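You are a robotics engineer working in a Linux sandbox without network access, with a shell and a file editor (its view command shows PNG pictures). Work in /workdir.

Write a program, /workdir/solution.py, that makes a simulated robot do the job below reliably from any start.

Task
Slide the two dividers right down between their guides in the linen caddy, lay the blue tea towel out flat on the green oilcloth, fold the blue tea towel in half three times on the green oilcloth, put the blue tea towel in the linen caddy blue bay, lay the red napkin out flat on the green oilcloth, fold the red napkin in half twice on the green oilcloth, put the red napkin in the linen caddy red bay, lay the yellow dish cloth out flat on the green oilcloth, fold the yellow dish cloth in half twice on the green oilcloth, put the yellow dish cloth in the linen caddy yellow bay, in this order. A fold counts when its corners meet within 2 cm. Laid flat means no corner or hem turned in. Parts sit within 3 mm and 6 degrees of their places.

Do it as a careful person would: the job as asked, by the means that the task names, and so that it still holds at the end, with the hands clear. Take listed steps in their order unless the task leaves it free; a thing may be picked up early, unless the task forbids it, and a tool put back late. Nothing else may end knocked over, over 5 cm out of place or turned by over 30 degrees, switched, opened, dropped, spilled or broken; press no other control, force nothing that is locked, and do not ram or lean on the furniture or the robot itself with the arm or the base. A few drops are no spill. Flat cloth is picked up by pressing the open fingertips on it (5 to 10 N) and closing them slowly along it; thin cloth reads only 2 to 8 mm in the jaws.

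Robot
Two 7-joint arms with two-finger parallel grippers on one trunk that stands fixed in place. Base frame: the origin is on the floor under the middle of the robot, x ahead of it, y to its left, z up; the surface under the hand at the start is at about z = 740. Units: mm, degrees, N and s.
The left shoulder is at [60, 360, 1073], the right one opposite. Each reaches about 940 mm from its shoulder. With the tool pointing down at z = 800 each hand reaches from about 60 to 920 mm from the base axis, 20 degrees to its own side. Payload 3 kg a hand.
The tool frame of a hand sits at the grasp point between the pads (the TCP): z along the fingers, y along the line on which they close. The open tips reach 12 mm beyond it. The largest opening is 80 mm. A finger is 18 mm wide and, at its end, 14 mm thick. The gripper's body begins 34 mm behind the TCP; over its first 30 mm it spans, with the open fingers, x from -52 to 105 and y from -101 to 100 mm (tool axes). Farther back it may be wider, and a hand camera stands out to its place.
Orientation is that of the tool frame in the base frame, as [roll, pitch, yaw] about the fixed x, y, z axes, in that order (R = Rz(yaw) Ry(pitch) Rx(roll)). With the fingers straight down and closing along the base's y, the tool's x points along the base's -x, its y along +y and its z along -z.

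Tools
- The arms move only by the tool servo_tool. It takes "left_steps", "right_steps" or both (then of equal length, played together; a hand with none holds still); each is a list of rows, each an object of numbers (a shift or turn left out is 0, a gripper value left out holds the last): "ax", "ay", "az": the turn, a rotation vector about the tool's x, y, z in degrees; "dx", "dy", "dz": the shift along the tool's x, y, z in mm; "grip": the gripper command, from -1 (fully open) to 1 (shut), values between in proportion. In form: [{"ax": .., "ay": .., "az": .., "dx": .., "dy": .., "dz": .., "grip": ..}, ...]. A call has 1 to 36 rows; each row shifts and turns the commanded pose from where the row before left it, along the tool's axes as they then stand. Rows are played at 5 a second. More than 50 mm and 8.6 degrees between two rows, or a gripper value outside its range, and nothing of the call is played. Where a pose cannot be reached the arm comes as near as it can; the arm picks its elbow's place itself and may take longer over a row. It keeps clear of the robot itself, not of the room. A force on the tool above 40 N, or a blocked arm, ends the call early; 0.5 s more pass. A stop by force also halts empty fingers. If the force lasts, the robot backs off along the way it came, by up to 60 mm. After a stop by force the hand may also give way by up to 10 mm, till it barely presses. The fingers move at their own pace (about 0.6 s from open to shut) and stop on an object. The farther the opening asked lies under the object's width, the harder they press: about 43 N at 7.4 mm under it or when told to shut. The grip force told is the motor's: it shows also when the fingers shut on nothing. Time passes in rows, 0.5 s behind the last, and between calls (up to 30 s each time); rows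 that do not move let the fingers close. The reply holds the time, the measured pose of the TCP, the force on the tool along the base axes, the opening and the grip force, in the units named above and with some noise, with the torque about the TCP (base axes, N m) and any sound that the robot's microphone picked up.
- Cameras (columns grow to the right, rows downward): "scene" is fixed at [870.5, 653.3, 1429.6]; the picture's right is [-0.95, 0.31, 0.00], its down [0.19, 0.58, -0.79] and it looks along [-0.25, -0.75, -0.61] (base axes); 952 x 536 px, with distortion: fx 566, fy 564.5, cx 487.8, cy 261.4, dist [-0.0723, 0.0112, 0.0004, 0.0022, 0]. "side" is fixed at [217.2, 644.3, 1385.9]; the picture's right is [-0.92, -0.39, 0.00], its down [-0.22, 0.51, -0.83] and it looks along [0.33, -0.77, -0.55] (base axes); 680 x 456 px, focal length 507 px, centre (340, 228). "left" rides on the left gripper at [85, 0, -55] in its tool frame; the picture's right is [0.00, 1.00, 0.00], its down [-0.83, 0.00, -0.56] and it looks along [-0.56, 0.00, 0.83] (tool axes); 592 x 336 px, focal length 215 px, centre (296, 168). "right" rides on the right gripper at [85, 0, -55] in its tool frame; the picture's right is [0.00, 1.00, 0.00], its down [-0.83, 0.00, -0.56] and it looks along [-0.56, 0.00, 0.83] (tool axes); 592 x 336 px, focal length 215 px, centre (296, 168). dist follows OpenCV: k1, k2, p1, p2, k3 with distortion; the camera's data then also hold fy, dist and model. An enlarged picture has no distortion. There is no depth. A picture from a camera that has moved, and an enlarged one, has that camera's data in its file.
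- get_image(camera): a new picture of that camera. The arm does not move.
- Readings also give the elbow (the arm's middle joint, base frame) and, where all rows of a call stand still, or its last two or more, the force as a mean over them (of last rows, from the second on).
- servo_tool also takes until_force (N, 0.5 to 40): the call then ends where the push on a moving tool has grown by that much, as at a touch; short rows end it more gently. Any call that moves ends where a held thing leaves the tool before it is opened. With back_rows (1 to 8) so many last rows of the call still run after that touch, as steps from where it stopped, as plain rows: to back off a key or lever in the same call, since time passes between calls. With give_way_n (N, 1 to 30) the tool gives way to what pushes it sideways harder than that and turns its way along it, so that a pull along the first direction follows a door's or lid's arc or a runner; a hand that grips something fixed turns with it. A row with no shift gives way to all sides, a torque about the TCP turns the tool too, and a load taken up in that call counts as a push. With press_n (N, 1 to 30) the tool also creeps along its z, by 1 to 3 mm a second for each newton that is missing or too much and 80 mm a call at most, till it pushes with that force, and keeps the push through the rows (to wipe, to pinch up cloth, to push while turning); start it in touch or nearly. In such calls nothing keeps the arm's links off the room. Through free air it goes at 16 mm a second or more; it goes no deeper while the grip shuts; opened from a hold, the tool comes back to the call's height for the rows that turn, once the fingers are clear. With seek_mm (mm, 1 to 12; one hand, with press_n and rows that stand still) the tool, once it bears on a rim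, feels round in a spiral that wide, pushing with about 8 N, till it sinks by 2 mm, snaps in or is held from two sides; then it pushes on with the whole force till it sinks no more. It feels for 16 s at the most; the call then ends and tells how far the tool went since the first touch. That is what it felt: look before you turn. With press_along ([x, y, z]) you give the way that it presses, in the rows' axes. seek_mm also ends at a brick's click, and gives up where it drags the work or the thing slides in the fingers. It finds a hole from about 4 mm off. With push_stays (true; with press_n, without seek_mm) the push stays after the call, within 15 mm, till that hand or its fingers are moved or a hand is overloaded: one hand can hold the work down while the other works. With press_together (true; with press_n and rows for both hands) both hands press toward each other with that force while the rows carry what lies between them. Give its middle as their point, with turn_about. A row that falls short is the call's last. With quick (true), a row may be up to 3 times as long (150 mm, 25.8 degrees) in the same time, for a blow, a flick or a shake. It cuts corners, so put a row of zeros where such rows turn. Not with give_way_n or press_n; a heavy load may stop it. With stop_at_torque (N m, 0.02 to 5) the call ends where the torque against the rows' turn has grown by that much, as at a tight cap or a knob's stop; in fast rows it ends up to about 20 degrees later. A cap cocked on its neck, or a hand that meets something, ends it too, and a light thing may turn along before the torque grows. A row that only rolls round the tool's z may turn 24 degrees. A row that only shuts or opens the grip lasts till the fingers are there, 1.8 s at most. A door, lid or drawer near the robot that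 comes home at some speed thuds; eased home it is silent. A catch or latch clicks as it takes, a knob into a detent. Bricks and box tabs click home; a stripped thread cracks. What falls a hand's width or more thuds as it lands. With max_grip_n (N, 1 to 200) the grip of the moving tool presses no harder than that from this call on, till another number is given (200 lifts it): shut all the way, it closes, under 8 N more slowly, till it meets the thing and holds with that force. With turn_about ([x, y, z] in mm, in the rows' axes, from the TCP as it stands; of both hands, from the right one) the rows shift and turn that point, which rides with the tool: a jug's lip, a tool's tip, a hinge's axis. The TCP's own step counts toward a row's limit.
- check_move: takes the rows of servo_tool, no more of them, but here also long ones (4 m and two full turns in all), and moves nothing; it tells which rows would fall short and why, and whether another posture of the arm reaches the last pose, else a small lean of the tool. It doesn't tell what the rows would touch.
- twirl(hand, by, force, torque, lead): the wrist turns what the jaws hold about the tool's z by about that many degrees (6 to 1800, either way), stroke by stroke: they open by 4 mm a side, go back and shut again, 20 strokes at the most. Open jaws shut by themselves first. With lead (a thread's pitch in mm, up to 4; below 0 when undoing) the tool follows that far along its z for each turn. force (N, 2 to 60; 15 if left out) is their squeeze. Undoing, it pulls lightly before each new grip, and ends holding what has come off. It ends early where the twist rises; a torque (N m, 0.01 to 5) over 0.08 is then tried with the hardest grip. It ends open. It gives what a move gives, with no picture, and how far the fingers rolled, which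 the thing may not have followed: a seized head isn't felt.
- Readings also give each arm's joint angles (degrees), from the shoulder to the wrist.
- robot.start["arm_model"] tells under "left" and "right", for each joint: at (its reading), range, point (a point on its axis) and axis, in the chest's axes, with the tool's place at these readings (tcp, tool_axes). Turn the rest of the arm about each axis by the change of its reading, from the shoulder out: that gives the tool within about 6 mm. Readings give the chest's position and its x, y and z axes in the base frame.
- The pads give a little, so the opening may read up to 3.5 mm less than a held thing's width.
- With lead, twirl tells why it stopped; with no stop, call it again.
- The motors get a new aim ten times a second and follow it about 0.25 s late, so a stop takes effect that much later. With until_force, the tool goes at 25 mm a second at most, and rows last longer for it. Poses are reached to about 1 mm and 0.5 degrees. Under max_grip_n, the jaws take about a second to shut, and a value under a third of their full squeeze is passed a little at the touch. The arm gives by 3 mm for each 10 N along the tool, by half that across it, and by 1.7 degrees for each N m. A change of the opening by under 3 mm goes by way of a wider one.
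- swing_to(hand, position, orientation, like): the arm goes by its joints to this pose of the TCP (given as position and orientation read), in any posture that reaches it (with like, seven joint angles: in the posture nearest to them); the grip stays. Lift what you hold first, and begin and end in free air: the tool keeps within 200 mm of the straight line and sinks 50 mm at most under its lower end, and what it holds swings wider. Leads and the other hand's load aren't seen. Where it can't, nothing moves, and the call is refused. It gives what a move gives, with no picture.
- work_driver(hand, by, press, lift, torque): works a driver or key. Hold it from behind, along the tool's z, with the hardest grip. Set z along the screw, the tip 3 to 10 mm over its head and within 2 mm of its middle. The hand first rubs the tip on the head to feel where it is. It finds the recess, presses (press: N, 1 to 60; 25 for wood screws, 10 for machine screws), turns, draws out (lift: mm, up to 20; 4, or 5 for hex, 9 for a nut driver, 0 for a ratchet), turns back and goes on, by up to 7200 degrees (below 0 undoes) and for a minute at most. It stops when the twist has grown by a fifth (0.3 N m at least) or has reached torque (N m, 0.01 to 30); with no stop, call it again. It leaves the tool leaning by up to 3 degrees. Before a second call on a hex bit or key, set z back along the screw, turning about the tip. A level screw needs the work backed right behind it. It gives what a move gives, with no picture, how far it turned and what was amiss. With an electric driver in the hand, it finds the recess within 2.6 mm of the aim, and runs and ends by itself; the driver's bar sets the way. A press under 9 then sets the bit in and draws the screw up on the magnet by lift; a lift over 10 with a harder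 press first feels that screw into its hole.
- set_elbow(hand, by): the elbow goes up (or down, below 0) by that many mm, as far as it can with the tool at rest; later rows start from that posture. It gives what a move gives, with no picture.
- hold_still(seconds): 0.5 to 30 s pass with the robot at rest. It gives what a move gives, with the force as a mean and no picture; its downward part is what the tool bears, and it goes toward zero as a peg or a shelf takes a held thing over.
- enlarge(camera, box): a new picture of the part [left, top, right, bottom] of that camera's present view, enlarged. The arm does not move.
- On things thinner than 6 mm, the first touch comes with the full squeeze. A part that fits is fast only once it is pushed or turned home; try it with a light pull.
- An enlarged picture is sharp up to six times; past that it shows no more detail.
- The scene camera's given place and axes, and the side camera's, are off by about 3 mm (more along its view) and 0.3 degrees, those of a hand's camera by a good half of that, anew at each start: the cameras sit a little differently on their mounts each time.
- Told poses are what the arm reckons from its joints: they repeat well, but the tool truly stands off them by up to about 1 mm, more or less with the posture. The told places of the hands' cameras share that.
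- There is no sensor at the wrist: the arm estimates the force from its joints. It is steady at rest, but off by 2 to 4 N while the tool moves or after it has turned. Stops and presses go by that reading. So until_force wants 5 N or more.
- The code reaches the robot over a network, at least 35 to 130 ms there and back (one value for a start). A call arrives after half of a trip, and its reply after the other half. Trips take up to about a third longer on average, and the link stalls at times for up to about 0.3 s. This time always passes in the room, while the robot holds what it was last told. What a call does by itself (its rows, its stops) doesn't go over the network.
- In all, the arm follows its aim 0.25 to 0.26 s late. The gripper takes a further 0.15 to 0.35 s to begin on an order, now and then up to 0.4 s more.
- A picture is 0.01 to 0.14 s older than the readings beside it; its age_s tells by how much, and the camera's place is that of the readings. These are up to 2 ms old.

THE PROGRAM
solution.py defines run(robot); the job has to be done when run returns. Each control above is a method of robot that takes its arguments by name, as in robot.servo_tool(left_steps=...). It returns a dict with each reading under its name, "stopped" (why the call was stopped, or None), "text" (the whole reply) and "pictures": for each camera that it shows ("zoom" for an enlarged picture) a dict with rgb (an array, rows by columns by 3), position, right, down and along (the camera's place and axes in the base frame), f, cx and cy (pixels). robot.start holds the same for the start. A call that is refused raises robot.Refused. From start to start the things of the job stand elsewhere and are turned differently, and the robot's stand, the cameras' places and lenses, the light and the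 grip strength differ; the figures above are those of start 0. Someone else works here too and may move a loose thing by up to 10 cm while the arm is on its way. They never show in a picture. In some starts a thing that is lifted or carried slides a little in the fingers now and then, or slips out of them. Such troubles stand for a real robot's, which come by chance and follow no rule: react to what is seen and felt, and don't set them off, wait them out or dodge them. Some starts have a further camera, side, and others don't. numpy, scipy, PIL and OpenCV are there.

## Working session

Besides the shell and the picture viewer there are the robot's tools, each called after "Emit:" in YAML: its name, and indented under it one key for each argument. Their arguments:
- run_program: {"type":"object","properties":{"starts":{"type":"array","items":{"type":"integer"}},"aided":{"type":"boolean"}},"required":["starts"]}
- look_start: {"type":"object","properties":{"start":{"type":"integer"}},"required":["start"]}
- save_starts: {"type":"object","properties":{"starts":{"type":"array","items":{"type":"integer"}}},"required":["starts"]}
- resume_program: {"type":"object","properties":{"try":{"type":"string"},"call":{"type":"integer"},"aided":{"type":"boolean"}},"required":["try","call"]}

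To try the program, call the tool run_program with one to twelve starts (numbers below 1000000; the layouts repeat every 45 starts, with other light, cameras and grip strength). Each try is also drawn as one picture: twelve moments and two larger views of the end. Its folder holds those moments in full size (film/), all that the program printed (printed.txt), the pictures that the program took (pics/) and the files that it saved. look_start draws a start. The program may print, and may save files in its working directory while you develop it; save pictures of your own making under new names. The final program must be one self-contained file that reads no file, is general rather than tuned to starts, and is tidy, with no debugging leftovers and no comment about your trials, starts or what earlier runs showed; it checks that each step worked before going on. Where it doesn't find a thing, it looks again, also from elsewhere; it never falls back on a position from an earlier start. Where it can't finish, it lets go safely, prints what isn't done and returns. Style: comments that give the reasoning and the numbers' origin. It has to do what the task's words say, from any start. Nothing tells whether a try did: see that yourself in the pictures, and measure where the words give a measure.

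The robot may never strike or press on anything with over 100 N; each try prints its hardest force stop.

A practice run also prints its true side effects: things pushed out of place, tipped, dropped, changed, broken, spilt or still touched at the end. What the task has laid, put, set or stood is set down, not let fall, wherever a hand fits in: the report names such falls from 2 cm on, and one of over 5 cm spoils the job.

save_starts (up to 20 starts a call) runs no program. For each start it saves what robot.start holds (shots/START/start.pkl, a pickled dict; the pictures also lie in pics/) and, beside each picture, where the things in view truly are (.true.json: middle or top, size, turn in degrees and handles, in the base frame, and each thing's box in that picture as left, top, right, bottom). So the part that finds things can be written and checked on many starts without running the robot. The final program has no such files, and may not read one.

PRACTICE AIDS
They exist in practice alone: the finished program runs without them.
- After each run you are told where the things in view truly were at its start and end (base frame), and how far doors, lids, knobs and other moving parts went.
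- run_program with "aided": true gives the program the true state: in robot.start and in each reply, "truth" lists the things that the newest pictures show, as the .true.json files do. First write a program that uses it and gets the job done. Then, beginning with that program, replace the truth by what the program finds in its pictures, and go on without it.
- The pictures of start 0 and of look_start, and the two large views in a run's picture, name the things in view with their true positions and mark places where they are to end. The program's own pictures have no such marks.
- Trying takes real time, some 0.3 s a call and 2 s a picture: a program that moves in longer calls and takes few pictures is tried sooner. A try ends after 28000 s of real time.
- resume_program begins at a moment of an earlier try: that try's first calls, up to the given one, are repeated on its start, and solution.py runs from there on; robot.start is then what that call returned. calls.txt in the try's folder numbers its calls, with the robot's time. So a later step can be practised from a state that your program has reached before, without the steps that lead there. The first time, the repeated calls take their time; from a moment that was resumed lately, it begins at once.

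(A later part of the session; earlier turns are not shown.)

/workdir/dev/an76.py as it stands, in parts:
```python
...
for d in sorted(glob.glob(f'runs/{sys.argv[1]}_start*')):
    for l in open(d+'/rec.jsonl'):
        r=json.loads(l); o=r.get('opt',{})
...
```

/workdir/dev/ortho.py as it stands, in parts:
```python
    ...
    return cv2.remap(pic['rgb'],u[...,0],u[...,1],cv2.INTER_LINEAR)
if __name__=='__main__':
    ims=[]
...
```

```bash
cd /workdir; sed -n 1643,1653p solution.py; sed -n 1784,2066p solution.py; sed -n 719,768p solution.py; ls src; cat dev/final.py
```

```text
class Spreader(Pincher):
    """Cloth is always trailed toward the outer finger. The other way, it would turn over about
    the pinch, and the held hem would end rolled in."""

    def __init__(self, bench):
        super().__init__(bench)
        self.chance = np.random.default_rng(0)      # varies the choice when one keeps failing
        self.last_holds = []

    # ----- with one hand

    def drag(self, hands, span, *goals):
        """Presses shut fingers on the cloth with about 10 N, and takes it with them through the
        goals, each a middle and a heading for the line between the hands."""
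        way = [(span.centre, span.line)]
        for centre, line in goals:
            old_centre, old_line = way[-1]
            shares = np.linspace(0, 1, 3 + int(max(dist(centre, old_centre) / 24, abs(line - old_line) / 8)))[1:]
            way += [(old_centre + (centre - old_centre) * share, old_line + (line - old_line) * share) for share in shares]

        def touching(centre, line, splay):
            stances = facing(Span(centre, line, span.width, splay), TOUCH)
            return {hand: skimming(eased_reach(hand, stances[hand], 14), 0, LAYER) for hand in hands}

        splay = 0
        if len(hands) == 2:
            splay = next((splay for splay in range(0, 16, 3)
                          if min(room_between(touching(*place, splay)) for place in way) > 10), 15)
            self.swoop(touching(*way[0], splay), 0)
        else:
            self.arms.move({OTHER[hands[0]]: self.bench.aside(OTHER[hands[0]])},
                           *[each(touching(*way[0], 0), lambda stance: stance.moved(UP * rise)) for rise in (100, 25, 8)], speed=300, gap=0)
        depths = [-2.0, -0.6, 0.6, 1.5] + [GIVE * 10] * len(way)
        stations = [each(touching(*place, splay), lambda stance: stance.moved(-UP * depth)) for place, depth in zip(4 * way[:1] + way, depths)]
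        self.arms.follow({hand: [station[hand] for station in stations] for hand in hands})
        self.last_holds = [way[-1][0] + turned(xy - span.centre, way[-1][1] - span.line) for xy in self.last_holds]

    def draw_in(self, sight):
        """Slides a cloth that hangs over the table's edge back onto the oilcloth. It is drawn by its far
        end, because fingers that push outward from close to their shoulder dig in and jam."""
        inner = sight.grid.xy[ndimage.distance_transform_edt(sight.mask) > min(24, sight.area / 1000)]
        inner = inner[np.abs(inner[:, 1] - self.bench.middle[1]) < 135]
        if not len(inner):
            return False
        left, right = (inner[(inner @ (1, SIDE[hand] * 0.8)).argmax()] for hand in HANDS)
        both = left[1] - right[1] > max(150, 1.5 * abs(left[0] - right[0]))
        far = inner[inner[:, 0].argmax()]
        span = Span((left + right) / 2, heading(left - right), dist(left, right), 0) if both else Span(far, 90, 0, 0)
        shift = vec(min(125, self.bench.middle[0] + self.bench.half[0] - 45 - sight.ring[:, 0].max()),
                    np.clip(self.bench.middle[1] - 5 - (sight.ring[:, 1].min() + sight.ring[:, 1].max()) / 2, -30, 30))
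        if shift[0] < 30:
            return False
        self.drag(HANDS if both else ["left" if far[1] > 0 else "right"], span, (span.centre + shift, span.line))
        return True

    def wipe(self, frame, flap):
        """Pushes the near hem over the table's edge, by a third of the cloth at most. What was tucked
        under, as far in as `flap`, falls open there, and the edge strokes it flat as it is drawn in."""
        overhang = np.clip(flap + 50, 70, frame.lengths.min() / 3)
        out = frame.normals[NEAR]
        span = Span(frame.along(NEAR, [0.5])[0] - out * (overhang + 35), wrap(heading(out) - 90, 90),
                    min(frame.lengths[NEAR] - 50, 270), 0)
        self.last_holds = []
        self.drag(HANDS, span, (vec(self.bench.table_edge + 35, self.bench.middle[1] - 2), 90))

    def rotate(self, frame, sense, quarters):
        """Turns the cloth by quarters, anticlockwise if `sense` is 1, where its corners sweep clear
        of the caddy and the stand."""
        pivot = self.bench.middle - ((50, 10) if quarters == 1 else (70, -4))
        across = wrap(heading(frame.normals[LEFT]), 90)
        span = Span(frame.centre, across - 45 * sense, 0.98 * frame.lengths.min(), 0)
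        for quarter in range(quarters):
            if quarter:
                self.arms.move(each(self.arms.stances(), lambda stance: stance.moved(UP * 60)), speed=200)
                span = span._replace(centre=pivot, line=90 - 45 * sense)
            goals = [(pivot, span.line), (pivot, 90 + 45 * sense), (self.bench.middle - (25, 4), 90 + 45 * sense)]
            self.drag(HANDS, span, *(goals[1:2] if quarters == 1 else goals[quarter:quarter + 2]))

    def centre(self, frame):
        """Slides the cloth to the oilcloth's middle, with the fingers on the half that leads."""
        goal = self.bench.middle - (15, 0)
        lead = frame.normals[FAR] * np.clip(goal[0] - frame.centre[0], -40, 70)
        span = Span(frame.centre + lead, wrap(heading(frame.normals[LEFT]), 90), 220, 0)
        self.drag(HANDS, span, (goal + turned(lead, 90 - span.line), 90))

    # ----- smoothing

    def brush(self, sight, strokes):
        for start, end in sorted(strokes, key=lambda stroke: -stroke[1][1]):
            way, jaws = unit(end - start), min(dist(start, end), 76.0)
            choices = [(grasp.cost + 0.5 * (SIDE[hand] * (end[1] - self.bench.middle[1]) < 0), hand, grasp) for hand in HANDS
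                       for grasp in self.grasps(hand, Hold(start - 14 * way, -way, 20, -jaws, jaws), sight)]
            if choices:
                _, hand, grasp = min(choices, key=lambda choice: choice[0])
                self.stroke(hand, start, grasp.stance, grasp.sense, jaws)

    @staticmethod
    def flaws(cloth, frame):
        """The strokes that would lay down what is missing from the outline, with how much that is.
        A flap reaches as far in from its crease as the outline misses."""
        found = []
        for corner, missing in zip(frame.corners, frame.missing(frame.corners)):
            if missing > 8:
                way = unit(corner - frame.centre)
                found.append((missing, corner - way * (2 * missing + 14), corner + way * 4))
        wanted = (cloth.length, cloth.width) if frame.lengths[0] > frame.lengths[1] else (cloth.width, cloth.length)
        for side, normal in enumerate(frame.normals):
            depth, point = frame.dent(side)
            if depth > 10:
                found.append((depth, point - normal * (2 * depth + 14), point + normal * 4))
            # A side that is too short has a hem turned in, or standing, at one of its ends.
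            short = wanted[side % 2] - frame.lengths[side]
            if short > 15:
                for end, way in zip(frame.along(side, (0, 1)), (-left_of(normal), left_of(normal))):
                    found.append((short, end - way * (short + 14) - normal * 16, end + way * (short + 4) - normal * 16))
        return found

    @staticmethod
    def side_pairs(cloth, frame, last_holds):
        """For a cloth that lies nearly open: its sides, the soundest first."""
        missing = frame.missing(frame.corners)
        pairs = []
        for side, normal in enumerate(frame.normals):
            hem = min(cloth.length, cloth.width, key=lambda size: abs(size - frame.lengths[side]))
            if hem != cloth.length:
                continue
            ends = missing[[side, (side + 1) % 4]]
            holds = []
            for corner, gone, way in zip(frame.along(side, (0, 1)), ends, (left_of(normal), -left_of(normal))):
                point = corner + way * (13 + 1.3 * max(0.0, gone - 8))
                while frame.missing([point])[0] > 1 and dist(point, corner) < 150:
                    point = point - normal * 2
                holds.append(Hold(point, -normal, 0, TAIL, JAWS))
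            worth = 1.3 + 0.1 * abs(normal[0]) - 0.008 * (ends.sum() + frame.dent(side)[0])
            # What the last pinches left is best mended by letting it hang from the opposite side.
            if last_holds:
                worth -= 0.2 * unit(np.mean(last_holds, axis=0) - frame.centre) @ normal
            pairs.append(Pair(worth, holds, hem))
        return pairs

    def crimp(self, sight, corner, way):
        """A corner that was once turned over curls up again however often it is smoothed. So it is
        stroked out, bent the other way by a pinch, and opened. `way` leads into the cloth."""
        choices = [(grasp.cost + 0.5 * (SIDE[hand] * (corner[1] - self.bench.middle[1]) < 0), hand, grasp) for hand in HANDS
                   for grasp in self.grasps(hand, Hold(corner, way, 20, 9, JAWS), sight)]
        if choices:
            _, hand, grasp = min(choices, key=lambda choice: choice[0])
            stations = [{hand: eased_reach(hand, grasp.stance.moved(at(way * 44, rise)))} for rise in (100, 30, 4)]
            stations[0][OTHER[hand]] = self.bench.aside(OTHER[hand])
            self.arms.follow(self.arms.route(list(zip(stations + [{hand: grasp.stance.moved(UP * 3)}], (550, 350, 120, 80)))), JAWS)
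            self.close({hand: grasp}, JAWS, 10)
            self.undo([hand], JAWS + 6)
        return bool(choices)

    def mend(self, cloth, sight, frame, flaws, tried):
        """One step toward opening what is turned in, without lifting the cloth. It is noted in `tried`,
        whether it comes off or not. Tells whether there was a step left to try."""
        def due(step, most):
            if tried.count(step) < most:
                tried.append(step)
                return True
            return False

        if (np.abs(frame.corners - self.bench.middle) > self.bench.half - (4, 7)).any() and due("centre", 3):
            self.centre(frame)
            return True
        wiped = [step for step in tried if step != "centre"][-1:] == ["wipe"]
        missing = frame.missing(frame.corners)
        standing = (sight.parallax(frame.corners) > 2.6) & (missing > 7.5)
        if wiped:
            standing[2:] |= missing[2:] > 12        # what is still turned in there lies on top
        if standing.any() and due("crimp", 3):
            ways = [unit(-frame.normals[k] - frame.normals[k - 1]) for k in range(4)]
            if any([self.crimp(sight, frame.corners[k], ways[k]) for k in np.flatnonzero(standing)]):
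                return True
        under = (missing > 8) & ~standing | (missing > 16)
        short = [(cloth.length, cloth.width)[side % 2] - frame.lengths[side] for side in range(4)]
        # The hem that hung free in the last spreading is the sound one, as a rule.
        held = [bool(self.last_holds) and unit(np.mean(self.last_holds, axis=0) - frame.centre) @ normal > 0.5
                for normal in frame.normals]
        hems = [frame.dent(side)[0] > 10 or max(short[side - 1], short[side - 3]) > 15 and not held[side - 2]
                for side in range(4)]
        square = cloth.length == cloth.width
        if (hems[NEAR] or under[2:].any()) and not wiped and due("wipe", 2):
            self.wipe(frame, max(1.45 * missing[2:].max(), short[LEFT], short[RIGHT], 2 * frame.dent(NEAR)[0]))
        elif ((under[:2].any() or hems[FAR] or square and (hems[LEFT] or hems[RIGHT]))
              and tried.count("wipe") < 2 and due("rotate", 1 + square)):
            self.rotate(frame, 1 if under[1] or hems[LEFT] else -1, 2 - square)
        elif flaws and due("brush", 1):
            self.brush(sight, [flaw[1:] for flaw in flaws])
        else:
            return False
        return True

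    def lay_flat(self, cloth):
        """Returns the sight of the cloth once it lies flat on the oilcloth."""
        tried, relaid, best_share, stuck, shoves, lost, mendable = [], 0, 0.0, 0, 0, 0, 45
        self.last_holds = []
        for _ in range(60):
            if self.arms.state["time_s"] > self.bench.GIVE_UP:
                break
            try:
                sight = self.bench.look(cloth)
                if sight and (sight.ring[:, 0] < self.bench.table_edge + 7).sum() > 30 and self.draw_in(sight):
                    continue
                if sight is None or (np.abs(sight.grid.xy[sight.mask] - self.bench.middle) > self.bench.half + 15).any(-1).mean() > 0.3:
                    if not self.fetch(cloth):
                        lost += 1
                        if lost > 2:
                            break
                        if self.bench.astray_in_caddy(cloth)[1].sum() > 1500:
                            self.rescue(cloth)
                    continue
                if shoves < 3:
                    shoves += 1
                    if self.make_room(cloth, sight):
                        continue
                    shoves -= 1
                share = sight.area / (cloth.length * cloth.width)
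                stuck = 0 if share > min(best_share + 0.05, 0.75) else stuck + 1
                best_share = max(share, best_share)
                pairs = pairs_of(sight.ring, sight.vertices, cloth, self.last_holds)
                if share > 0.75:
                    frame = Frame(sight.ring)
                    flaws = self.flaws(cloth, frame)
                    lengthwise = cloth.length == cloth.width or frame.lengths[0] > frame.lengths[1]
                    worst = max([0.0] + [flaw[0] for flaw in flaws])
                    if 12 < worst < 30 and lengthwise and share > 0.94 and self.bench.overlook(f"the {cloth.name} has a corner turned in"):
                        return sight
                    if worst < mendable and lengthwise and share > 0.82 and self.mend(cloth, sight, frame, flaws, tried):
                        continue
                    if worst < 12 and lengthwise and frame.skew < 26 and share > 0.94:
                        return sight
                    mendable = 75 if lengthwise and share > 0.85 else mendable
                    relaid += 2 if tried else 1
                    pairs = self.side_pairs(cloth, frame, self.last_holds) + [pair._replace(worth=pair.worth - 0.3) for pair in pairs]
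                    # What has outlasted all that is held in by its crease; the cloth is shaken up anew.
                    if relaid > 5:
                        pairs, relaid, mendable = [], 0, 45
                tried = []
                choice = self.choose(pairs, sight, 0.02 + 0.03 * stuck) if stuck < 4 and share > 0.28 or stuck == 1 else None
                if choice:
                    self.spread(cloth, *choice, share > 0.66)
                else:
                    self.drape(cloth, sight, noise=0.2 + 0.2 * stuck)
                    best_share = 0.0
            except MISHAPS as trouble:
                print(f"Laying the {cloth.name} out anew: {trouble}.")
                self.let_go(cloth)
                self.last_holds = []
        raise Trouble(f"the {cloth.name} could not be laid flat")

    def fetch(self, cloth):
        """Finds a cloth that lies beside the oilcloth, and drapes it over that. Tells whether it was found."""
        middle, half = self.bench.middle, self.bench.half
        places = [middle + offset for offset in ((40, half[1] + 90), (-90, half[1] + 160), (200, half[1] + 140), (half[0] + 40, 0))]
        for _ in range(8):
            place = places.pop(0)
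            hand = "left" if place[1] > 0 else "right"
            self.arms.move({OTHER[hand]: self.bench.aside(OTHER[hand])}, gap=80)
            # A hand that falls short of its lookout still sees the place from there.
            with contextlib.suppress(Trouble):
                self.arms.move({hand: eased_reach(hand, viewpoint(place, 450, 0, 20))}, gap=80)
            sight = self.bench.see(cloth, [hand], place, TABLE + 8)
            if sight and dist(sight.ring.mean(0), place) < 60:
                self.drape(cloth, sight, [hand])
                return True
            if sight:
                places.insert(0, sight.ring.mean(0))
            if not places:
                break
        return False

    def rescue(self, cloth):
        """Takes a cloth that has fallen into the caddy back to the oilcloth: by a part that shows in
        another bay, else from its own. The fingers keep clear of the dividers and walls."""
        for shift in (0, 40, -40, 0, 20):
            sight = self.bench.look(cloth)
            if sight and sight.area > 0.07 * cloth.length * cloth.width and sight.room(sight.ring.mean(0)) > 40:
                return
            try:
                self.arms.move({"left": self.bench.aside("left")})
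                grid, mask = self.bench.astray_in_caddy(cloth)
                depth = ndimage.distance_transform_edt(mask)
                depth *= np.any([in_bay(bay, grid.xy, vec(-18, -42)) for bay in self.bench.bays.values()], axis=0)
                place = (grid.xy[np.unravel_index(depth.argmax(), depth.shape)] if depth.max() > 12
                         else self.bench.bays[cloth.colour].centre + (0, shift))
                stance = eased_reach("right", Stance(at(place, FLOOR + 12)))
                self.arms.move({"right": eased_reach("right", stance.moved(UP * 110))}, {"right": stance.moved(UP * 55)}, gap=66)
                self.arms.feel("right", stance, 10)
                self.arms.grip(["right"], [50, 35, 20, 0, 0])
                if self.holding("right"):
                    self.trail(cloth, "right", JAWS)
            except Trouble:
def in_bay(bay, xy, margin=0.0):
    offsets = np.abs((xy - bay.centre) @ np.array([bay.way, left_of(bay.way)]).T)
    return (offsets < vec(bay.length / 2, PAINT_HALF) + margin).all(-1)


def green(tints):
    """Only the oilcloth has less red and less blue than green, in any light."""
    return (tints[..., 0] < -0.08) & (tints[..., 1] < -0.05)


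def dyed(tints, on_green):
    """Which cloth each cell shows, by its tint against the oilcloth's. Wood reads about
    (0.42, 0), so on the bare table red and yellow have to stand out further."""
    red, blue = np.moveaxis(tints, -1, 0)
    return {"blue": (blue > 0.18) & (red < 0.36),
            "red": (red > np.where(on_green, 0.45, 0.7)) & (blue > -0.05),
            "yellow": (red > 0.2) & (red < 0.62) & (blue < np.where(on_green, 0.05, -0.15))}


def painted(tints):
    """Which bay's floor each cell shows. The caddy's wood reads about (0.55, -0.3), and the yellow
    paint (0.45, -0.58)."""
    red, blue = np.moveaxis(tints, -1, 0)
    return {**dyed(tints, False), "yellow": (red > 0.25) & (blue < -0.87 * red)}


class Sight:
    """One cloth as it lies: its outline, where other cloths are, and how far each place is from
    anything else."""

    def __init__(self, grid, mask, views, others, barred):
        self.grid, self.mask, self.views, self.others = grid, mask, views, grid.xy[others]
        self.area = float(mask.sum()) * grid.cell ** 2
        self.ring = evenly(grid.outline(mask))
        self.vertices = vertices_of(self.ring)
        self.clearance = ndimage.distance_transform_edt(~(others | barred)) * grid.cell

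    def parallax(self, corners):
        """By how much the cameras disagree on what is missing at these corners: by under 2.5 mm
        where the cloth lies down, by more where a corner stands up."""
        missing = []
        for view in self.views:
            frame = Frame(evenly(self.grid.outline(largest(view))))
            nearest = [np.linalg.norm(frame.corners - corner, axis=1).argmin() for corner in corners]
            missing.append(frame.missing(frame.corners[nearest]))
        return np.ptp(missing, axis=0)

    def room(self, points):
        return self.grid.read(self.clearance, np.atleast_2d(points)).min()

00_doc.txt
10_head.py
20_arms.py
30_vision.py
40_shape.py
50_bench.py
52_caddy.py
55_pinch.py
60_spread.py
65_fold.py
80_job.py
import glob,re,py_compile
parts=[open('/workdir/src/00_doc.txt').read()]
for f in sorted(glob.glob('/workdir/src/*.py')):
    t=''.join(l for l in open(f) if not l.rstrip().endswith('#DBG')).strip('\n')+'\n'
    parts.append(t)
t=parts[0]+'\n'+'\n\n'.join(parts[1:])
t=re.sub(r'\n{3,}(?=    )','\n\n',t); t=re.sub(r'\n{4,}','\n\n\n',t); t=re.sub(r'[ ]+\n','\n',t)
open('/workdir/solution.py','w').write(t); py_compile.compile('/workdir/solution.py',doraise=True)
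for n,l in enumerate(t.split('\n'),1):
    if re.search(r'\bD\.|\bsay\(|\brec\(|dbg|\bown\(|snap\(|traceback|DBG|prof\(|closeup|shot\(|open\(',l): print('LEFT',n,l)
print(len(t.split('\n')),'lines; longest',max(map(len,t.split('\n'))))
```

```bash
cd /workdir; for r in $(seq 45 77); do d=$(ls -d runs/0${r}_* | head -1); n=$(ls -d runs/0${r}_* | wc -l); echo "$r n=$n $(grep -h 'self.present(cloth, sight, side' $d/solution.py | head -1 | cut -c1-110 | sed 's/  */ /g') | $(grep -ho 'UP \* 0\.[0-9]* \* np.linalg.norm(shift)' $d/solution.py) | $(grep -h 'trace(turning' $d/solution.py| sed 's/  */ /g')"; done; cat dev/dbg.py | head -90; grep -n DBG src/65_fold.py src/80_job.py | cut -c1-260
```

```text
45 n=1  |  | 
46 n=1  |  | 
47 n=12  |  | 
48 n=12  |  | 
49 n=2  |  | 
50 n=8  |  | 
51 n=12  |  | 
52 n=1  |  | 
53 n=1  |  | 
54 n=1  |  | 
55 n=1  |  | 
56 n=1  |  | 
57 n=1  |  | 
58 n=12  |  | 
59 n=1  |  | 
60 n=1  |  | 
61 n=1  |  | 
62 n=1  |  | 
63 n=1  |  | 
64 n=1  |  | 
65 n=1  |  | 
66 n=1  |  | 
67 n=1  |  |  self.arms.trace(turning, 2.6)
68 n=12  |  |  self.arms.trace(turning, 2.6)
69 n=1  |  |  self.arms.trace(turning, 2.6)
70 n=12  |  |  self.arms.trace(turning, 2.6)
71 n=1  | UP * 0.35 * np.linalg.norm(shift) |  self.arms.trace(turning, 2.6)
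72 n=1  | UP * 0.35 * np.linalg.norm(shift) |  self.arms.trace(turning, 2.6)
73 n=1  | UP * 0.35 * np.linalg.norm(shift) |  self.arms.trace(turning, 2.6)
74 n=12  | UP * 0.35 * np.linalg.norm(shift) |  self.arms.trace(turning, 2.6)
75 n=2  | UP * 0.35 * np.linalg.norm(shift) |  self.arms.trace(turning, 2.6)
76 n=12  _, y, reach = self.present(cloth, sight, side, 42, layers, overhang) | UP * 0.35 * np.linalg.norm(shift) |  self.arms.trace(turning, 2.6)
77 n=12  _, y, reach = self.present(cloth, sight, side, 42, layers, overhang) | UP * 0.35 * np.linalg.norm(shift) |  self.arms.trace(turning, 2.6)
import os, re, time, json, pickle, traceback
np.set_printoptions(precision=1,suppress=True,linewidth=200)
class Cut(BaseException): pass
class D:
    cut=1e9
    truth=None; t0=time.time(); k=0; t=0; n=0; log=None; opt={}; last=None; frame=None
    start=int((re.findall(r'start(\d+)',os.getcwd()) or [0])[-1]); rng=np.random.default_rng([start,int((re.findall(r'runs/(\d+)',os.getcwd()) or [0])[-1])])
def say(*a):
    if D.log is None: D.log=open('log.txt','w',buffering=1)
    print(f'[{D.n} t={D.t:.0f} r={time.time()-D.t0:.0f}]',*a,file=D.log)
def rec(kind,**k):
    with open('rec.jsonl','a') as f: f.write(json.dumps(dict(kind=kind,call=D.n,t=D.t,pic=D.k,**k),default=lambda x:np.asarray(x).tolist())+'\n')
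def opt(key,*values):
    D.opt[key]=values[D.rng.integers(len(values))]; return D.opt[key]
def dbg_call(arms,tool,reply):
    D.n+=1; D.t=reply.get('time_s',D.t)
    if 'truth' in reply: D.truth=reply['truth']
    if D.t>D.cut: raise Cut()
    s=reply.get('stopped')
    if tool=='servo_tool': print(D.n,round(D.t,1),*[reply[h+k] for h in HANDS for k in ('_finger_gap','_grasp_force')],(s or '')[:70],file=open('grip.txt','a'))
    if s and 'as much as' not in s: say('STOP',tool,re.sub(r'stopped in |; the comm.*|\(the readings.*','',s)[:110],*[np.round(reply.get(h+k)).astype(int).tolist() for h in HANDS for k in ('_position','_joint angles')])
    if tool=='servo_tool':
        for k,v in reply.items():
            if 'short' in k or 'sound' in k or 'heard' in k: say('NOTE',k,str(v)[:160])
def thing(name):
    t=[t for t in D.truth or [] if t['name']==name]; return t[0] if t else None
def own(name):
    t=thing(name); return np.zeros((0,3)) if t is None else np.array(t['own_corners'])
def tell(name):
    t=thing(name)
    return '' if t is None else f"own {[[int(x) for x in c] for c in t['own_corners']]} open {t['lies_open']} top {t['top_z']}".replace(', ',',')
def snap(tag,rgb):
    D.k+=1; cv2.imwrite(f'v{D.k:03d}_{tag}.jpg',np.ascontiguousarray(rgb[:,:,::-1]),[cv2.IMWRITE_JPEG_QUALITY,90])
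def dbg_sight(bench,cloth,sight,plans):
    D.last=(bench,cloth,sight,plans,thing(cloth.name)); D.frame=None; share=sight.area/cloth.length/cloth.width
    say('look',D.k+1,f'{share:.2f}',tell(cloth.name)); rec('look',name=cloth.colour,share=share,truth=thing(cloth.name),opt=D.opt); D.opt={}
def dbg_frame(frame,flaws):
    D.frame=frame; rec('frame',lengths=frame.lengths,corners=frame.corners,missing=frame.missing(frame.corners),dents=[frame.dent(k)[0] for k in range(4)],skew=frame.skew,flaws=len(flaws))
def dbg_draw(grasps,text,strokes=()):
    bench,cloth,s,plans,truth=D.last; g=s.grid; im=plans[0].copy(); px=lambda q:tuple(int(x) for x in g.cells(q[:2])[::-1]); D.opt['act']=text; say('act',text,D.opt.get('stands',''),np.round(D.frame.missing(D.frame.corners)) if D.frame else '')
    cv2.polylines(im,[np.int32([px(q) for q in s.ring])],True,(255,255,0),1)
    if D.frame is not None: cv2.polylines(im,[np.int32([px(q) for q in D.frame.corners])],True,(255,255,255),1)
    else:
        for v in s.vertices: cv2.putText(im,f'{v.angle:.0f}',px(v.xy-inward(v)*16+vec(5,-10)),0,0.6,(255,255,255) if squareness(v)<0.5 else (0,255,0),1+(squareness(v)>0.5))
    for c in truth['own_corners'] if truth else []: cv2.circle(im,px(c),5,(0,255,255) if c[2]<747 else (255,128,0),-1)
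    for h,p in grasps.items():
        p=getattr(p,'stance',p); d=left_of(toward(p.yaw)); cv2.line(im,px(p.xy-d*20),px(p.xy+d*20),(255,0,255) if h=='left' else (255,0,0),4)
    for f in strokes: cv2.arrowedLine(im,px(f[-2]),px(f[-1]),(0,255,0),2)
    cv2.putText(im,f'{s.area/cloth.length/cloth.width:.2f} {text}',(150,26),0,0.9,(255,255,255),2); snap('look',im)
    pickle.dump(dict(plans=[cv2.imencode('.jpg',p,[1,95])[1] for p in plans],ring=s.ring,origin=g.origin,truth=truth,O=bench.middle,name=cloth.name),open(f'look{D.k:03d}.pkl','wb'))
def closeup(b,sight,tag):
    lo,hi=sight.ring.min(0)-15,sight.ring.max(0)+15
    for h in HANDS: snap(tag,b.zoom(h,[[x,y,745] for x in (lo[0],hi[0]) for y in (lo[1],hi[1])]).rgb)
def tipshot(b,hands):
    for h in hands: snap('t',b.arms.call('enlarge',camera=h,box=[146,120,446,290])['pictures']['zoom']['rgb'])
def errs(c): return [round(x) for x in sorted(dist(c[i,:2],c[j,:2]) for i,j in itertools.combinations(range(4),2))] if len(c) else []
def sideshot(b,hand,hanging):
    p=b.arms.stance(hand).spot; snap('s',b.zoom(OTHER[hand],[p+(x,y,z) for x in (-70,70) for y in (-70,70) for z in (0,-hanging-30)]).rgb)
def dbg_fold(b,cloth,sight,F,layers,o,before,a0):
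    G=Frame(sight.ring); D.frame=G; closeup(b,sight,'f'); c=own(cloth.name)
    rec('fold',name=cloth.colour,layers=layers,opt=o,before=before,after=c,errs=errs(c),l0=F.lengths,l1=G.lengths,c0=F.corners,c1=G.corners,ratio=sight.area/a0,missing=G.missing(G.corners),top=thing(cloth.name)['top_z'])
    say('fold',layers,errs(c),round(sight.area/a0,2))
def dbg_stow(b,cloth,bay,before,astray):
    o=dict(D.opt); c=own(cloth.name)
    rec('stow',name=cloth.colour,opt=o,before=before,after=c,errs0=errs(before),errs=errs(c),bay=bay,truth=thing(cloth.name),astray=astray); say('stow',errs(before),errs(c),astray)
def dbg_turned(b,F):
    p=F.along(RIGHT,[0.5])[0]; snap('u',b.zoom('left',[[p[0]+x,p[1]+y,755] for x in (-100,100) for y in (-30,150)]).rgb); D.opt['preswept']=own(D.last[1].name); D.opt['pretop']=thing(D.last[1].name)['top_z']
def prof(b,h='right'): snap('t',b.arms.call('enlarge',camera=h,box=[116,90,476,295])['pictures']['zoom']['rgb'])
def dividers(): return [t for t in D.truth or [] if t['name']=='divider']
def dbg_stray(pictures,evidence,pose,score,area):
    ims=[]
    for p,e in zip(pictures,evidence):
        im=p.rgb.copy(); m=p.silhouette(block(pose[:3],(93,23,3),*pose[3:])); im[m&~(cv2.erode(m.astype(np.uint8),disc(1))>0)]=(0,255,0); ims.append(np.vstack([im,np.dstack([np.uint8(127+127*e)]*3)]))
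    snap('y',np.hstack(ims)); t=min(dividers(),key=lambda t:dist(t['centre'],pose[:3]),default=None)
    say('stray',D.k,pose,f'{score:.0f}/{area:.0f}={score/max(area,1):.2f}',t and (np.round(t['centre']),t.get('size'),t.get('turn_deg',t.get('turn'))))
    pickle.dump(dict(p=[(p.__dict__) for p in pictures],e=evidence),open(f'stray{D.k:03d}.pkl','wb'))
D.drops=0
def dbg_drop(f,legs,view):
    if D.drops<=0 or getattr(D,'dropped',None)==len(f.filled): return
    if not legs or D.rng.random()<0.55:
        D.drops-=1; D.dropped=len(f.filled); tr=f.arms.route(legs+[({'right':view},200)])['right']; k=D.rng.integers(3 if legs else 0,len(tr)); say('DROP at',tr[k].spot)
        f.arms.play({'right':tr[:k+2]},[0]*k+[22]*len(tr[k:k+2])); raise Trouble('dropped on purpose')
D.shots=0
src/65_fold.py:44:        dbg_draw(grasps, 'M')                                                               #DBG
src/65_fold.py:47:        D.opt['gaps'] = [self.arms.gap(h) for h in stances]; D.opt['shut'] = own(D.last[1].name)   #DBG
src/65_fold.py:58:        D.opt.update(up=own(D.last[1].name), upgap=[self.arms.gap(h) for h in HANDS])       #DBG
src/65_fold.py:67:        D.opt['laid'] = own(D.last[1].name)                                                 #DBG
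src/65_fold.py:121:        dbg_draw({'right': start}, f'slide{turn:.0f}')                                      #DBG
src/65_fold.py:135:            D.frame = frame                                                                 #DBG
src/65_fold.py:139:            say('face', round(turn, 1), frame.lengths, frame.missing(frame.corners))         #DBG
src/65_fold.py:146:        faced = own(cloth.name)                                                             #DBG
src/65_fold.py:153:        D.opt.update(faced=faced, slid=own(cloth.name), edge=self.bench.table_edge, hold=[hold + shift], reach=reach, over=overhang)   #DBG
src/65_fold.py:166:        D.opt['gaps'] = [self.arms.gap('right')]; D.opt['shut'] = own(D.last[1].name); prof(self.bench)   #DBG
src/65_fold.py:187:        D.opt['laid2' if way < 0 else 'laid'] = own(D.last[1].name); prof(self.bench)       #DBG
src/65_fold.py:194:        D.opt['turned'] = own(D.last[1].name)                                               #DBG
src/65_fold.py:202:        D.opt.update(short=self.SHORT[cloth.colour], aside=2)                               #DBG
src/65_fold.py:224:            area = sight.area                                                               #DBG
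src/65_fold.py:226:                D.frame = frame = Frame(sight.ring); before = own(cloth.name)               #DBG
src/65_fold.py:229:                o = dict(D.opt)                                                             #DBG
src/65_fold.py:231:                dbg_fold(self.bench, cloth, sight, frame, layers if last else 1, o, before, area)   #DBG
src/65_fold.py:236:            say('excess', excess)                                                           #DBG
src/65_fold.py:244:                dbg_draw({}, 'bad')                                                         #DBG
src/65_fold.py:262:        sideshot(self.bench, 'right', length); D.opt['up'] = own(cloth.name); D.opt['upgap'] = self.arms.gap('right')   #DBG
src/65_fold.py:267:        D.opt['reachdown'] = sight and sight.ring[:, 1].max() - hem                         #DBG
src/65_fold.py:281:        D.opt['laid'] = own(cloth.name); prof(self.bench)                                   #DBG
src/65_fold.py:294:            before = own(cloth.name)                                                        #DBG
src/65_fold.py:296:            D.opt['inset'] = inset                                                          #DBG
src/65_fold.py:300:                dbg_stow(self.bench, cloth, self.bench.bays[cloth.colour].centre, before, astray)   #DBG
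src/65_fold.py:305:            rec('miss', name=cloth.colour, opt=D.opt, before=before)                        #DBG
src/80_job.py:14:        rec('flat', name=cloth.colour)                                                      #DBG
src/80_job.py:24:            say('REDO', trouble if isinstance(trouble, Trouble) else traceback.format_exc()); rec('redo', name=cloth.colour, why=str(trouble), opt=D.opt)   #DBG
src/80_job.py:45:        say('GIVEUP', trouble); rec('giveup', name='blue', why=str(trouble), opt=D.opt)     #DBG
```

```bash
cd /workdir; cat dev/e22.py dev/e21.py dev/e20.py | cut -c1-220; grep -n -i "own\|fold\|clamp" runs/076_start99/printed.txt | cut -c1-240 | head -50; ls runs/076_start99 | head -30
```

```text
def run(robot):
    b=Bench(robot); a=b.arms; fo=Folder(b); b.find_oilcloth(); a.move({'left':b.aside('left')}); b.find_bays(); O=b.middle
    def show(tag): say(tag,np.round(a.stance('right').spot),np.round(a.state['right_joint angles']),'elbow',np.round(a.state['right_elbow']),'room',round(a.state['right_elbow'][1]-O[1]+400))
    def bias(by):
        st=a.stance('right'); j=list(a.state['right_joint angles']); j[0],j[2],j[4]=heading(outward('right',st.spot))-by,by,0.0
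        a.call('swing_to',hand='right',position=list(map(float,st.spot)),like=j,orientation=a.state['right_orientation']); show(f'bias{by}')
    for by in (0,25,45):
      for kind in 'MS':
        try:
            b.withdraw(); bias(by)
            if kind=='M':
                span=Span(O-(35,0),0,260,4); fo.swoop(facing(span,TOUCH+50),46); show('down')
                top=TOUCH+210; a.glide(facing(span,top),1.7); show('up')
                square=span._replace(line=90.0); end=O-(10,0)
                legs=fo.over_edge(lambda x,z,back: facing(square._replace(centre=vec(x,end[1])),z,back),top,TOUCH+70,189,18)
                brink,back=vec(b.table_edge-28,end[1]),-legs.pop(0)[0]['right'].lean[0]
                for s0,s1 in ((0,.33),(.33,.66),(.66,1)):
                    a.trace(lambda s:(lambda share:facing(span._replace(centre=span.centre+(brink-span.centre)*share,line=90*share),top,back*share))(s0+(s1-s0)*s),1.0); show('turn')
                a.follow(a.route(legs[:3])); show('on')
            else:
                st={'left':Stance(at(O+(60,160),TOUCH+70),-120),'right':Stance(at(O+(-120,-10),TOUCH+70),70)}; a.move(st); show('down')
                yaws={'left':-90,'right':90}; al=fo.abreast(yaws,O[0]+20,1100,330); a.trace(lambda s:fo.wheeled(st,al,s),2.4); show('aloft')
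                legs=fo.over_edge(lambda x,z,back:fo.abreast(yaws,x,z,330,-back),1150,TOUCH+70,270,0); a.glide(legs[0][0],1.6); show('brink'); a.follow(a.route(legs[1:3])); show('low')
        except Trouble as t: show('FAIL '+str(t)[:50]); a.call('set_elbow',hand='right',by=60); show('set')
def main(robot):
    b=Bench(robot); sp=Spreader(b); D.truth=robot.start.get('truth'); b.find_oilcloth(); say('oil',b.middle,b.half,b.white)
    b.arms.move({'left':b.aside('left')}); b.find_bays(); Fitter(b).fit_both(); say('DONE dividers')
    for k,cloth in enumerate(CLOTHS+CLOTHS[:0:-1]):
        try:
            if D.t>TMAX: break
            if k>2: sp.rescue(cloth)
            put_away(b,cloth,ATT)
        except Exception as e:
            say('GIVEUP',e if isinstance(e,Trouble) else traceback.format_exc()); rec('giveup',name=cloth.colour,why=str(e),opt=D.opt); break
    b.withdraw()
TMAX=1150; D.cut=1350; ROUNDS=40; ATT=4
def run(robot):
    try: main(robot)
    except Cut: say('CUT')
    except Exception: say(traceback.format_exc())
def stash(b,sp,cloth):
    a=b.arms; b.withdraw(); s=b.see(cloth)
    if s is None: return
    c=s.grid.xy[s.mask].mean(0); a.move({'left':b.aside('left')}); s=Stance(at(c,760)); g={'right':Grasp(s,80,0,0)}; sp.approach(g,80); sp.close(g,80,8)
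    q=b.bays[cloth.colour][0]; E=lambda z:{'right':eased_reach('right',Stance(at(q,z)))}; a.move({'right':s.level(1080)},E(1080),E(850)); a.grip(['right'],[80])
def main(robot):
    b=Bench(robot); sp=Spreader(b); D.truth=robot.start.get('truth'); b.find_oilcloth(); say('oil',b.middle,b.half,b.white)
    b.arms.move({'left':b.aside('left')}); b.find_bays(); Fitter(b).fit_both(); say('DONE dividers')
    for cloth in CLOTHS:
        try:
            if D.t>TMAX: break
            put_away(b,cloth,ATT)
        except Exception as e:
            say('GIVEUP',e if isinstance(e,Trouble) else traceback.format_exc()); rec('giveup',name=cloth.colour,why=str(e),opt=D.opt)
            try: sp.let_go(cloth); stash(b,sp,cloth)
            except Trouble as e: say('STASH',e); sp.let_go(cloth)
    b.withdraw()
TMAX=950; D.cut=1100; ROUNDS=24; ATT=3
def run(robot):
    try: main(robot)
    except Cut: say('CUT')
    except Exception: say(traceback.format_exc())
2:Starting the blue tea towel over: a fold of the blue tea towel came out uneven.
calls.txt
film
film.png
grip.txt
log.txt
look017.pkl
look018.pkl
look019.pkl
look020.pkl
look021.pkl
look022.pkl
look023.pkl
look024.pkl
look025.pkl
look026.pkl
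look027.pkl
look028.pkl
look031.pkl
look035.pkl
look036.pkl
look042.pkl
look043.pkl
look045.pkl
look047.pkl
look048.pkl
look050.pkl
look051.pkl
look052.pkl
look053.pkl
look054.pkl
```

```bash
cd /workdir; for r in 68 70 74 76; do d=$(ls -d runs/0${r}_* | head -1); echo "== $r"; awk '/def carry_over/,/def bring_in/' $d/solution.py | grep -v '"""' | cut -c1-170 | head -48; done | head -150
cat > /tmp/folds.py <<'E'
import json,glob,cv2,numpy as np,sys
out=[]
for d in sorted(glob.glob('/workdir/runs/0[67]*_start*')):
    r=int(d.split('/')[-1][:3])
    if r<67 or r>76: continue
    try: L=[json.loads(l) for l in open(d+'/rec.jsonl')]
    except Exception: continue
    for x in L:
        if x['kind']=='fold' and x['layers']>1: out.append((d,x))
if __name__=='__main__':
    for col in ('red','yellow'):
        T=[]
        for d,x in out:
            if x['name']!=col: continue
            o=x['opt']; tag=d.split('/')[-1].replace('_start',':')[1:]
            print(col,tag,x['errs'][-1:],{k:(np.round(v,1).tolist() if not isinstance(v,str) else v) for k,v in o.items() if k in('inset','over','gaps','short','arc','aside','rise','height','secs')},np.round(x['l1']).tolist(),np.round(x['missing']).tolist())
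            im=cv2.imread(f"{d}/v{x['pic']:03d}_f.jpg")
            if im is None: continue
            h,w=im.shape[:2]; im=cv2.resize(im[:,max(0,w//2-h*6//10):w//2+h*6//10],(240,200)); cv2.putText(im,f"{tag} {x['errs'][-1:]}",(3,15),0,0.5,(255,255,255),2); T.append(im)
        while len(T)%6: T.append(np.zeros_like(T[0]))
        cv2.imwrite(f'/tmp/f_{col}.png',np.vstack([np.hstack(T[i:i+6]) for i in range(0,len(T),6)]))
E
python3 /tmp/folds.py
```

```text
== 68
== 70
== 74
    def carry_over(self, hands, landing, layers):
        held = self.arms.stances(hands)
        tips = each(held, lambda stance: stance.carry([0, 0, 12]))
        shift = at(landing, TABLE + 14 + 2 * layers * LAYER) - tips["right"] * (1, 0, 1)
        way = np.sign(shift[0])

        def turning(share):
            arc = shift * (1 - math.cos(math.pi * share)) / 2 + UP * 0.35 * np.linalg.norm(shift) * math.sin(math.pi * share)
            pitch = np.interp(share, (0, 0.6, 1), (held["right"].lean[0], 15 * way, -12 * way))
            return {hand: eased_reach(hand, self.tipped(hand, tips[hand] + arc, pitch, held[hand].lean[1])) for hand in hands}

        self.arms.trace(turning, 2.6)
        D.opt['laid2' if way < 0 else 'laid'] = own(D.last[1].name); prof(self.bench)       #DBG
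        if not all(map(self.holding, hands)):
            raise Trouble("the cloth slipped out")
        # The leading finger gives way, and the other sweeps the end down.
        sweep = ((6, 1), (14, 3), (22, 4), (26, 4), (40, 2), (54, 2), (58, 30), (58, 60))
        self.arms.follow({hand: [eased_reach(hand, self.arms.stance(hand).moved(vec(way * x, 0, z))) for x, z in sweep] for hand in hands},
                         [14, 30, 44, 50, 50, 50, 50, 50])
        D.opt['turned'] = own(D.last[1].name)                                               #DBG

    def turn_page(self, frame, side, layers, overhang):
        holds, reach = self.slide(frame, side, {"right": opt('inset', *INSET) / frame.lengths[side]}, layers, overhang)
        if not self.clamp(holds, layers, overhang):
            return False
        self.carry_over(holds, reach + (self.bench.table_edge - overhang - opt('short', *SHORT[layers]), opt('aside', *ASIDE)), layers)
        return True

    def bring_in(self, cloth):
== 76
    def carry_over(self, hands, landing, layers):
        held = self.arms.stances(hands)
        tips = each(held, lambda stance: stance.carry([0, 0, 12]))
        shift = at(landing, TABLE + 14 + 2 * layers * LAYER) - tips["right"] * (1, 0, 1)
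        way = np.sign(shift[0])

        def turning(share):
            arc = shift * (1 - math.cos(math.pi * share)) / 2 + UP * 0.35 * np.linalg.norm(shift) * math.sin(math.pi * share)
            pitch = np.interp(share, (0, 0.6, 1), (held["right"].lean[0], 15 * way, -12 * way))
            return {hand: eased_reach(hand, self.tipped(hand, tips[hand] + arc, pitch, held[hand].lean[1])) for hand in hands}

        self.arms.trace(turning, 2.6)
        D.opt['laid2' if way < 0 else 'laid'] = own(D.last[1].name); prof(self.bench)       #DBG
        if not all(map(self.holding, hands)):
            raise Trouble("the cloth slipped out")
        # The leading finger gives way, and the other sweeps the end down.
        sweep = ((6, 1), (14, 3), (22, 4), (26, 4), (40, 2), (54, 2), (58, 30), (58, 60))
        self.arms.follow({hand: [eased_reach(hand, self.arms.stance(hand).moved(vec(way * x, 0, z))) for x, z in sweep] for hand in hands},
                         [14, 30, 44, 50, 50, 50, 50, 50])
        D.opt['turned'] = own(D.last[1].name)                                               #DBG

    def turn_page(self, cloth, sight, side, layers, overhang):
        _, y, reach = self.present(cloth, sight, side, 42, layers, overhang)
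        if not self.clamp(y, layers, overhang):
            return False
        D.opt.update(short=self.SHORT[cloth.colour], aside=2)                               #DBG
        self.carry_over(["right"], reach + (self.bench.table_edge - overhang - self.SHORT[cloth.colour], 2), layers)
        return True

    def bring_in(self, cloth):
red 68:108 [43] {'over': 22, 'inset': 42, 'gaps': [2.7], 'short': 36} [147.0, 130.0, 151.0, 162.0] [16.0, 0.0, 5.0, 3.0]
red 68:93 [301] {'over': 19, 'inset': 42, 'gaps': [2.2]} [148.0, 293.0, 146.0, 298.0] [5.0, 1.0, 0.0, 6.0]
red 68:93 [299] {'over': 22, 'inset': 42, 'gaps': [2.2]} [147.0, 293.0, 145.0, 296.0] [4.0, 1.0, 0.0, 6.0]
red 68:93 [19] {'over': 25, 'inset': 42, 'gaps': [3.0], 'short': 36} [143.0, 130.0, 148.0, 144.0] [9.0, 0.0, 3.0, 6.0]
red 70:103 [15] {'over': 20, 'inset': 42, 'gaps': [3.3], 'short': 44} [144.0, 132.0, 145.0, 142.0] [10.0, 0.0, 3.0, 2.0]
red 70:109 [21] {'over': 20, 'inset': 42, 'gaps': [2.6], 'short': 38} [145.0, 136.0, 148.0, 145.0] [10.0, 0.0, 3.0, 3.0]
red 70:119 [40] {'over': 24, 'inset': 42, 'gaps': [3.6], 'short': 38} [141.0, 131.0, 152.0, 131.0] [1.0, 1.0, 3.0, 3.0]
red 70:90 [215] {'over': 24, 'inset': 42, 'gaps': [2.4], 'short': 38} [140.0, 143.0, 218.0, 271.0] [0.0, 2.0, 2.0, 48.0]
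red 70:90 [16] {'over': 20, 'inset': 42, 'gaps': [2.4], 'short': 44} [144.0, 144.0, 146.0, 143.0] [6.0, 2.0, 3.0, 4.0]
red 70:93 [50] {'over': 24, 'inset': 42, 'gaps': [3.0], 'short': 44} [144.0, 149.0, 147.0, 144.0] [2.0, 4.0, 3.0, 5.0]
red 70:94 [10] {'over': 20, 'inset': 42, 'gaps': [2.3], 'short': 44} [149.0, 142.0, 148.0, 150.0] [8.0, 3.0, 1.0, 2.0]
red 70:94 [22] {'over': 24, 'inset': 42, 'gaps': [3.8], 'short': 38} [144.0, 125.0, 153.0, 147.0] [10.0, 0.0, 3.0, 4.0]
red 74:108 [16] {'over': 18, 'inset': 42, 'gaps': [2.2], 'short': 44, 'aside': 6} [150.0, 146.0, 149.0, 151.0] [6.0, 6.0, 4.0, 2.0]
red 74:117 [9] {'over': 20, 'inset': 42, 'gaps': [2.1], 'short': 44, 'aside': 3} [146.0, 145.0, 146.0, 146.0] [2.0, 1.0, 2.0, 2.0]
red 74:90 [23] {'over': 18, 'inset': 42, 'gaps': [2.4], 'short': 44, 'aside': 3} [145.0, 146.0, 146.0, 144.0] [1.0, 5.0, 2.0, 2.0]
red 74:93 [12] {'over': 20, 'inset': 42, 'gaps': [2.2], 'short': 44, 'aside': 3} [151.0, 149.0, 145.0, 149.0] [2.0, 7.0, 2.0, 3.0]
red 74:94 [10] {'over': 18, 'inset': 42, 'gaps': [2.6], 'short': 44, 'aside': 3} [149.0, 147.0, 149.0, 144.0] [3.0, 4.0, 2.0, 2.0]
red 74:95 [14] {'over': 20, 'inset': 42, 'gaps': [2.4], 'short': 44, 'aside': 3} [149.0, 145.0, 150.0, 147.0] [1.0, 4.0, 1.0, 2.0]
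red 74:95 [17] {'over': 18, 'inset': 42, 'gaps': [2.4], 'short': 44, 'aside': 6} [147.0, 159.0, 153.0, 129.0] [0.0, 11.0, 4.0, 4.0]
red 74:97 [15] {'over': 20, 'inset': 42, 'gaps': [2.3], 'short': 44, 'aside': 6} [147.0, 149.0, 148.0, 146.0] [2.0, 3.0, 3.0, 2.0]
red 76:108 [21] {'over': 19.0, 'gaps': [4.1], 'short': 42.0, 'aside': 2} [149.0, 135.0, 149.0, 131.0] [1.0, 4.0, 5.0, 4.0]
red 76:119 [17] {'over': 19.0, 'gaps': [2.3], 'short': 42.0, 'aside': 2} [151.0, 146.0, 145.0, 145.0] [3.0, 9.0, 2.0, 0.0]
red 76:94 [13] {'over': 19.0, 'gaps': [2.6], 'short': 42.0, 'aside': 2} [149.0, 155.0, 150.0, 135.0] [0.0, 6.0, 3.0, 4.0]
yellow 68:108 [27] {'over': 22, 'inset': 42, 'gaps': [3.2], 'short': 36} [125.0, 139.0, 134.0, 143.0] [6.0, 2.0, 2.0, 6.0]
yellow 68:93 [18] {'over': 22, 'inset': 42, 'gaps': [3.2], 'short': 36} [124.0, 129.0, 126.0, 135.0] [3.0, 2.0, 4.0, 7.0]
yellow 70:109 [32] {'over': 20, 'inset': 42, 'gaps': [3.6], 'short': 44} [133.0, 106.0, 132.0, 160.0] [17.0, 0.0, 5.0, 7.0]
yellow 70:93 [15] {'over': 20, 'inset': 42, 'gaps': [3.5], 'short': 44} [127.0, 129.0, 128.0, 133.0] [4.0, 1.0, 4.0, 4.0]
yellow 70:94 [9] {'over': 20, 'inset': 42, 'gaps': [2.9], 'short': 44} [134.0, 126.0, 131.0, 130.0] [3.0, 5.0, 1.0, 5.0]
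yellow 74:108 [21] {'over': 20, 'inset': 42, 'gaps': [3.8], 'short': 44, 'aside': 6} [137.0, 135.0, 128.0, 128.0] [2.0, 10.0, 3.0, 2.0]
yellow 74:108 [11] {'over': 18, 'inset': 42, 'gaps': [3.0], 'short': 44, 'aside': 6} [130.0, 132.0, 132.0, 132.0] [6.0, 3.0, 4.0, 2.0]
yellow 74:117 [18] {'over': 18, 'inset': 42, 'gaps': [2.8], 'short': 44, 'aside': 3} [131.0, 130.0, 127.0, 128.0] [1.0, 5.0, 2.0, 3.0]
yellow 74:117 [8] {'over': 20, 'inset': 42, 'gaps': [2.8], 'short': 44, 'aside': 3} [131.0, 130.0, 130.0, 130.0] [2.0, 3.0, 2.0, 4.0]
yellow 74:90 [19] {'over': 20, 'inset': 42, 'gaps': [3.6], 'short': 44, 'aside': 3} [129.0, 130.0, 128.0, 128.0] [3.0, 3.0, 3.0, 3.0]
yellow 74:93 [20] {'over': 18, 'inset': 42, 'gaps': [3.4], 'short': 44, 'aside': 3} [127.0, 132.0, 127.0, 131.0] [3.0, 4.0, 3.0, 3.0]
yellow 74:94 [17] {'over': 18, 'inset': 42, 'gaps': [3.2], 'short': 44, 'aside': 6} [133.0, 127.0, 132.0, 132.0] [8.0, 1.0, 2.0, 4.0]
yellow 74:94 [7] {'over': 18, 'inset': 42, 'gaps': [2.9], 'short': 44, 'aside': 3} [129.0, 125.0, 131.0, 126.0] [1.0, 2.0, 1.0, 2.0]
yellow 74:95 [15] {'over': 18, 'inset': 42, 'gaps': [3.1], 'short': 44, 'aside': 6} [138.0, 132.0, 128.0, 129.0] [2.0, 5.0, 0.0, 3.0]
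yellow 74:95 [13] {'over': 18, 'inset': 42, 'gaps': [3.8], 'short': 44, 'aside': 6} [132.0, 130.0, 132.0, 127.0] [2.0, 4.0, 2.0, 3.0]
yellow 74:97 [19] {'over': 20, 'inset': 42, 'gaps': [4.0], 'short': 44, 'aside': 6} [134.0, 132.0, 128.0, 128.0] [2.0, 6.0, 1.0, 3.0]
yellow 74:97 [21] {'over': 18, 'inset': 42, 'gaps': [2.7], 'short': 44, 'aside': 3} [131.0, 131.0, 129.0, 129.0] [2.0, 4.0, 2.0, 3.0]
yellow 76:94 [8] {'over': 19.0, 'gaps': [2.9], 'short': 38.0, 'aside': 2} [128.0, 131.0, 132.0, 128.0] [2.0, 3.0, 2.0, 4.0]
```

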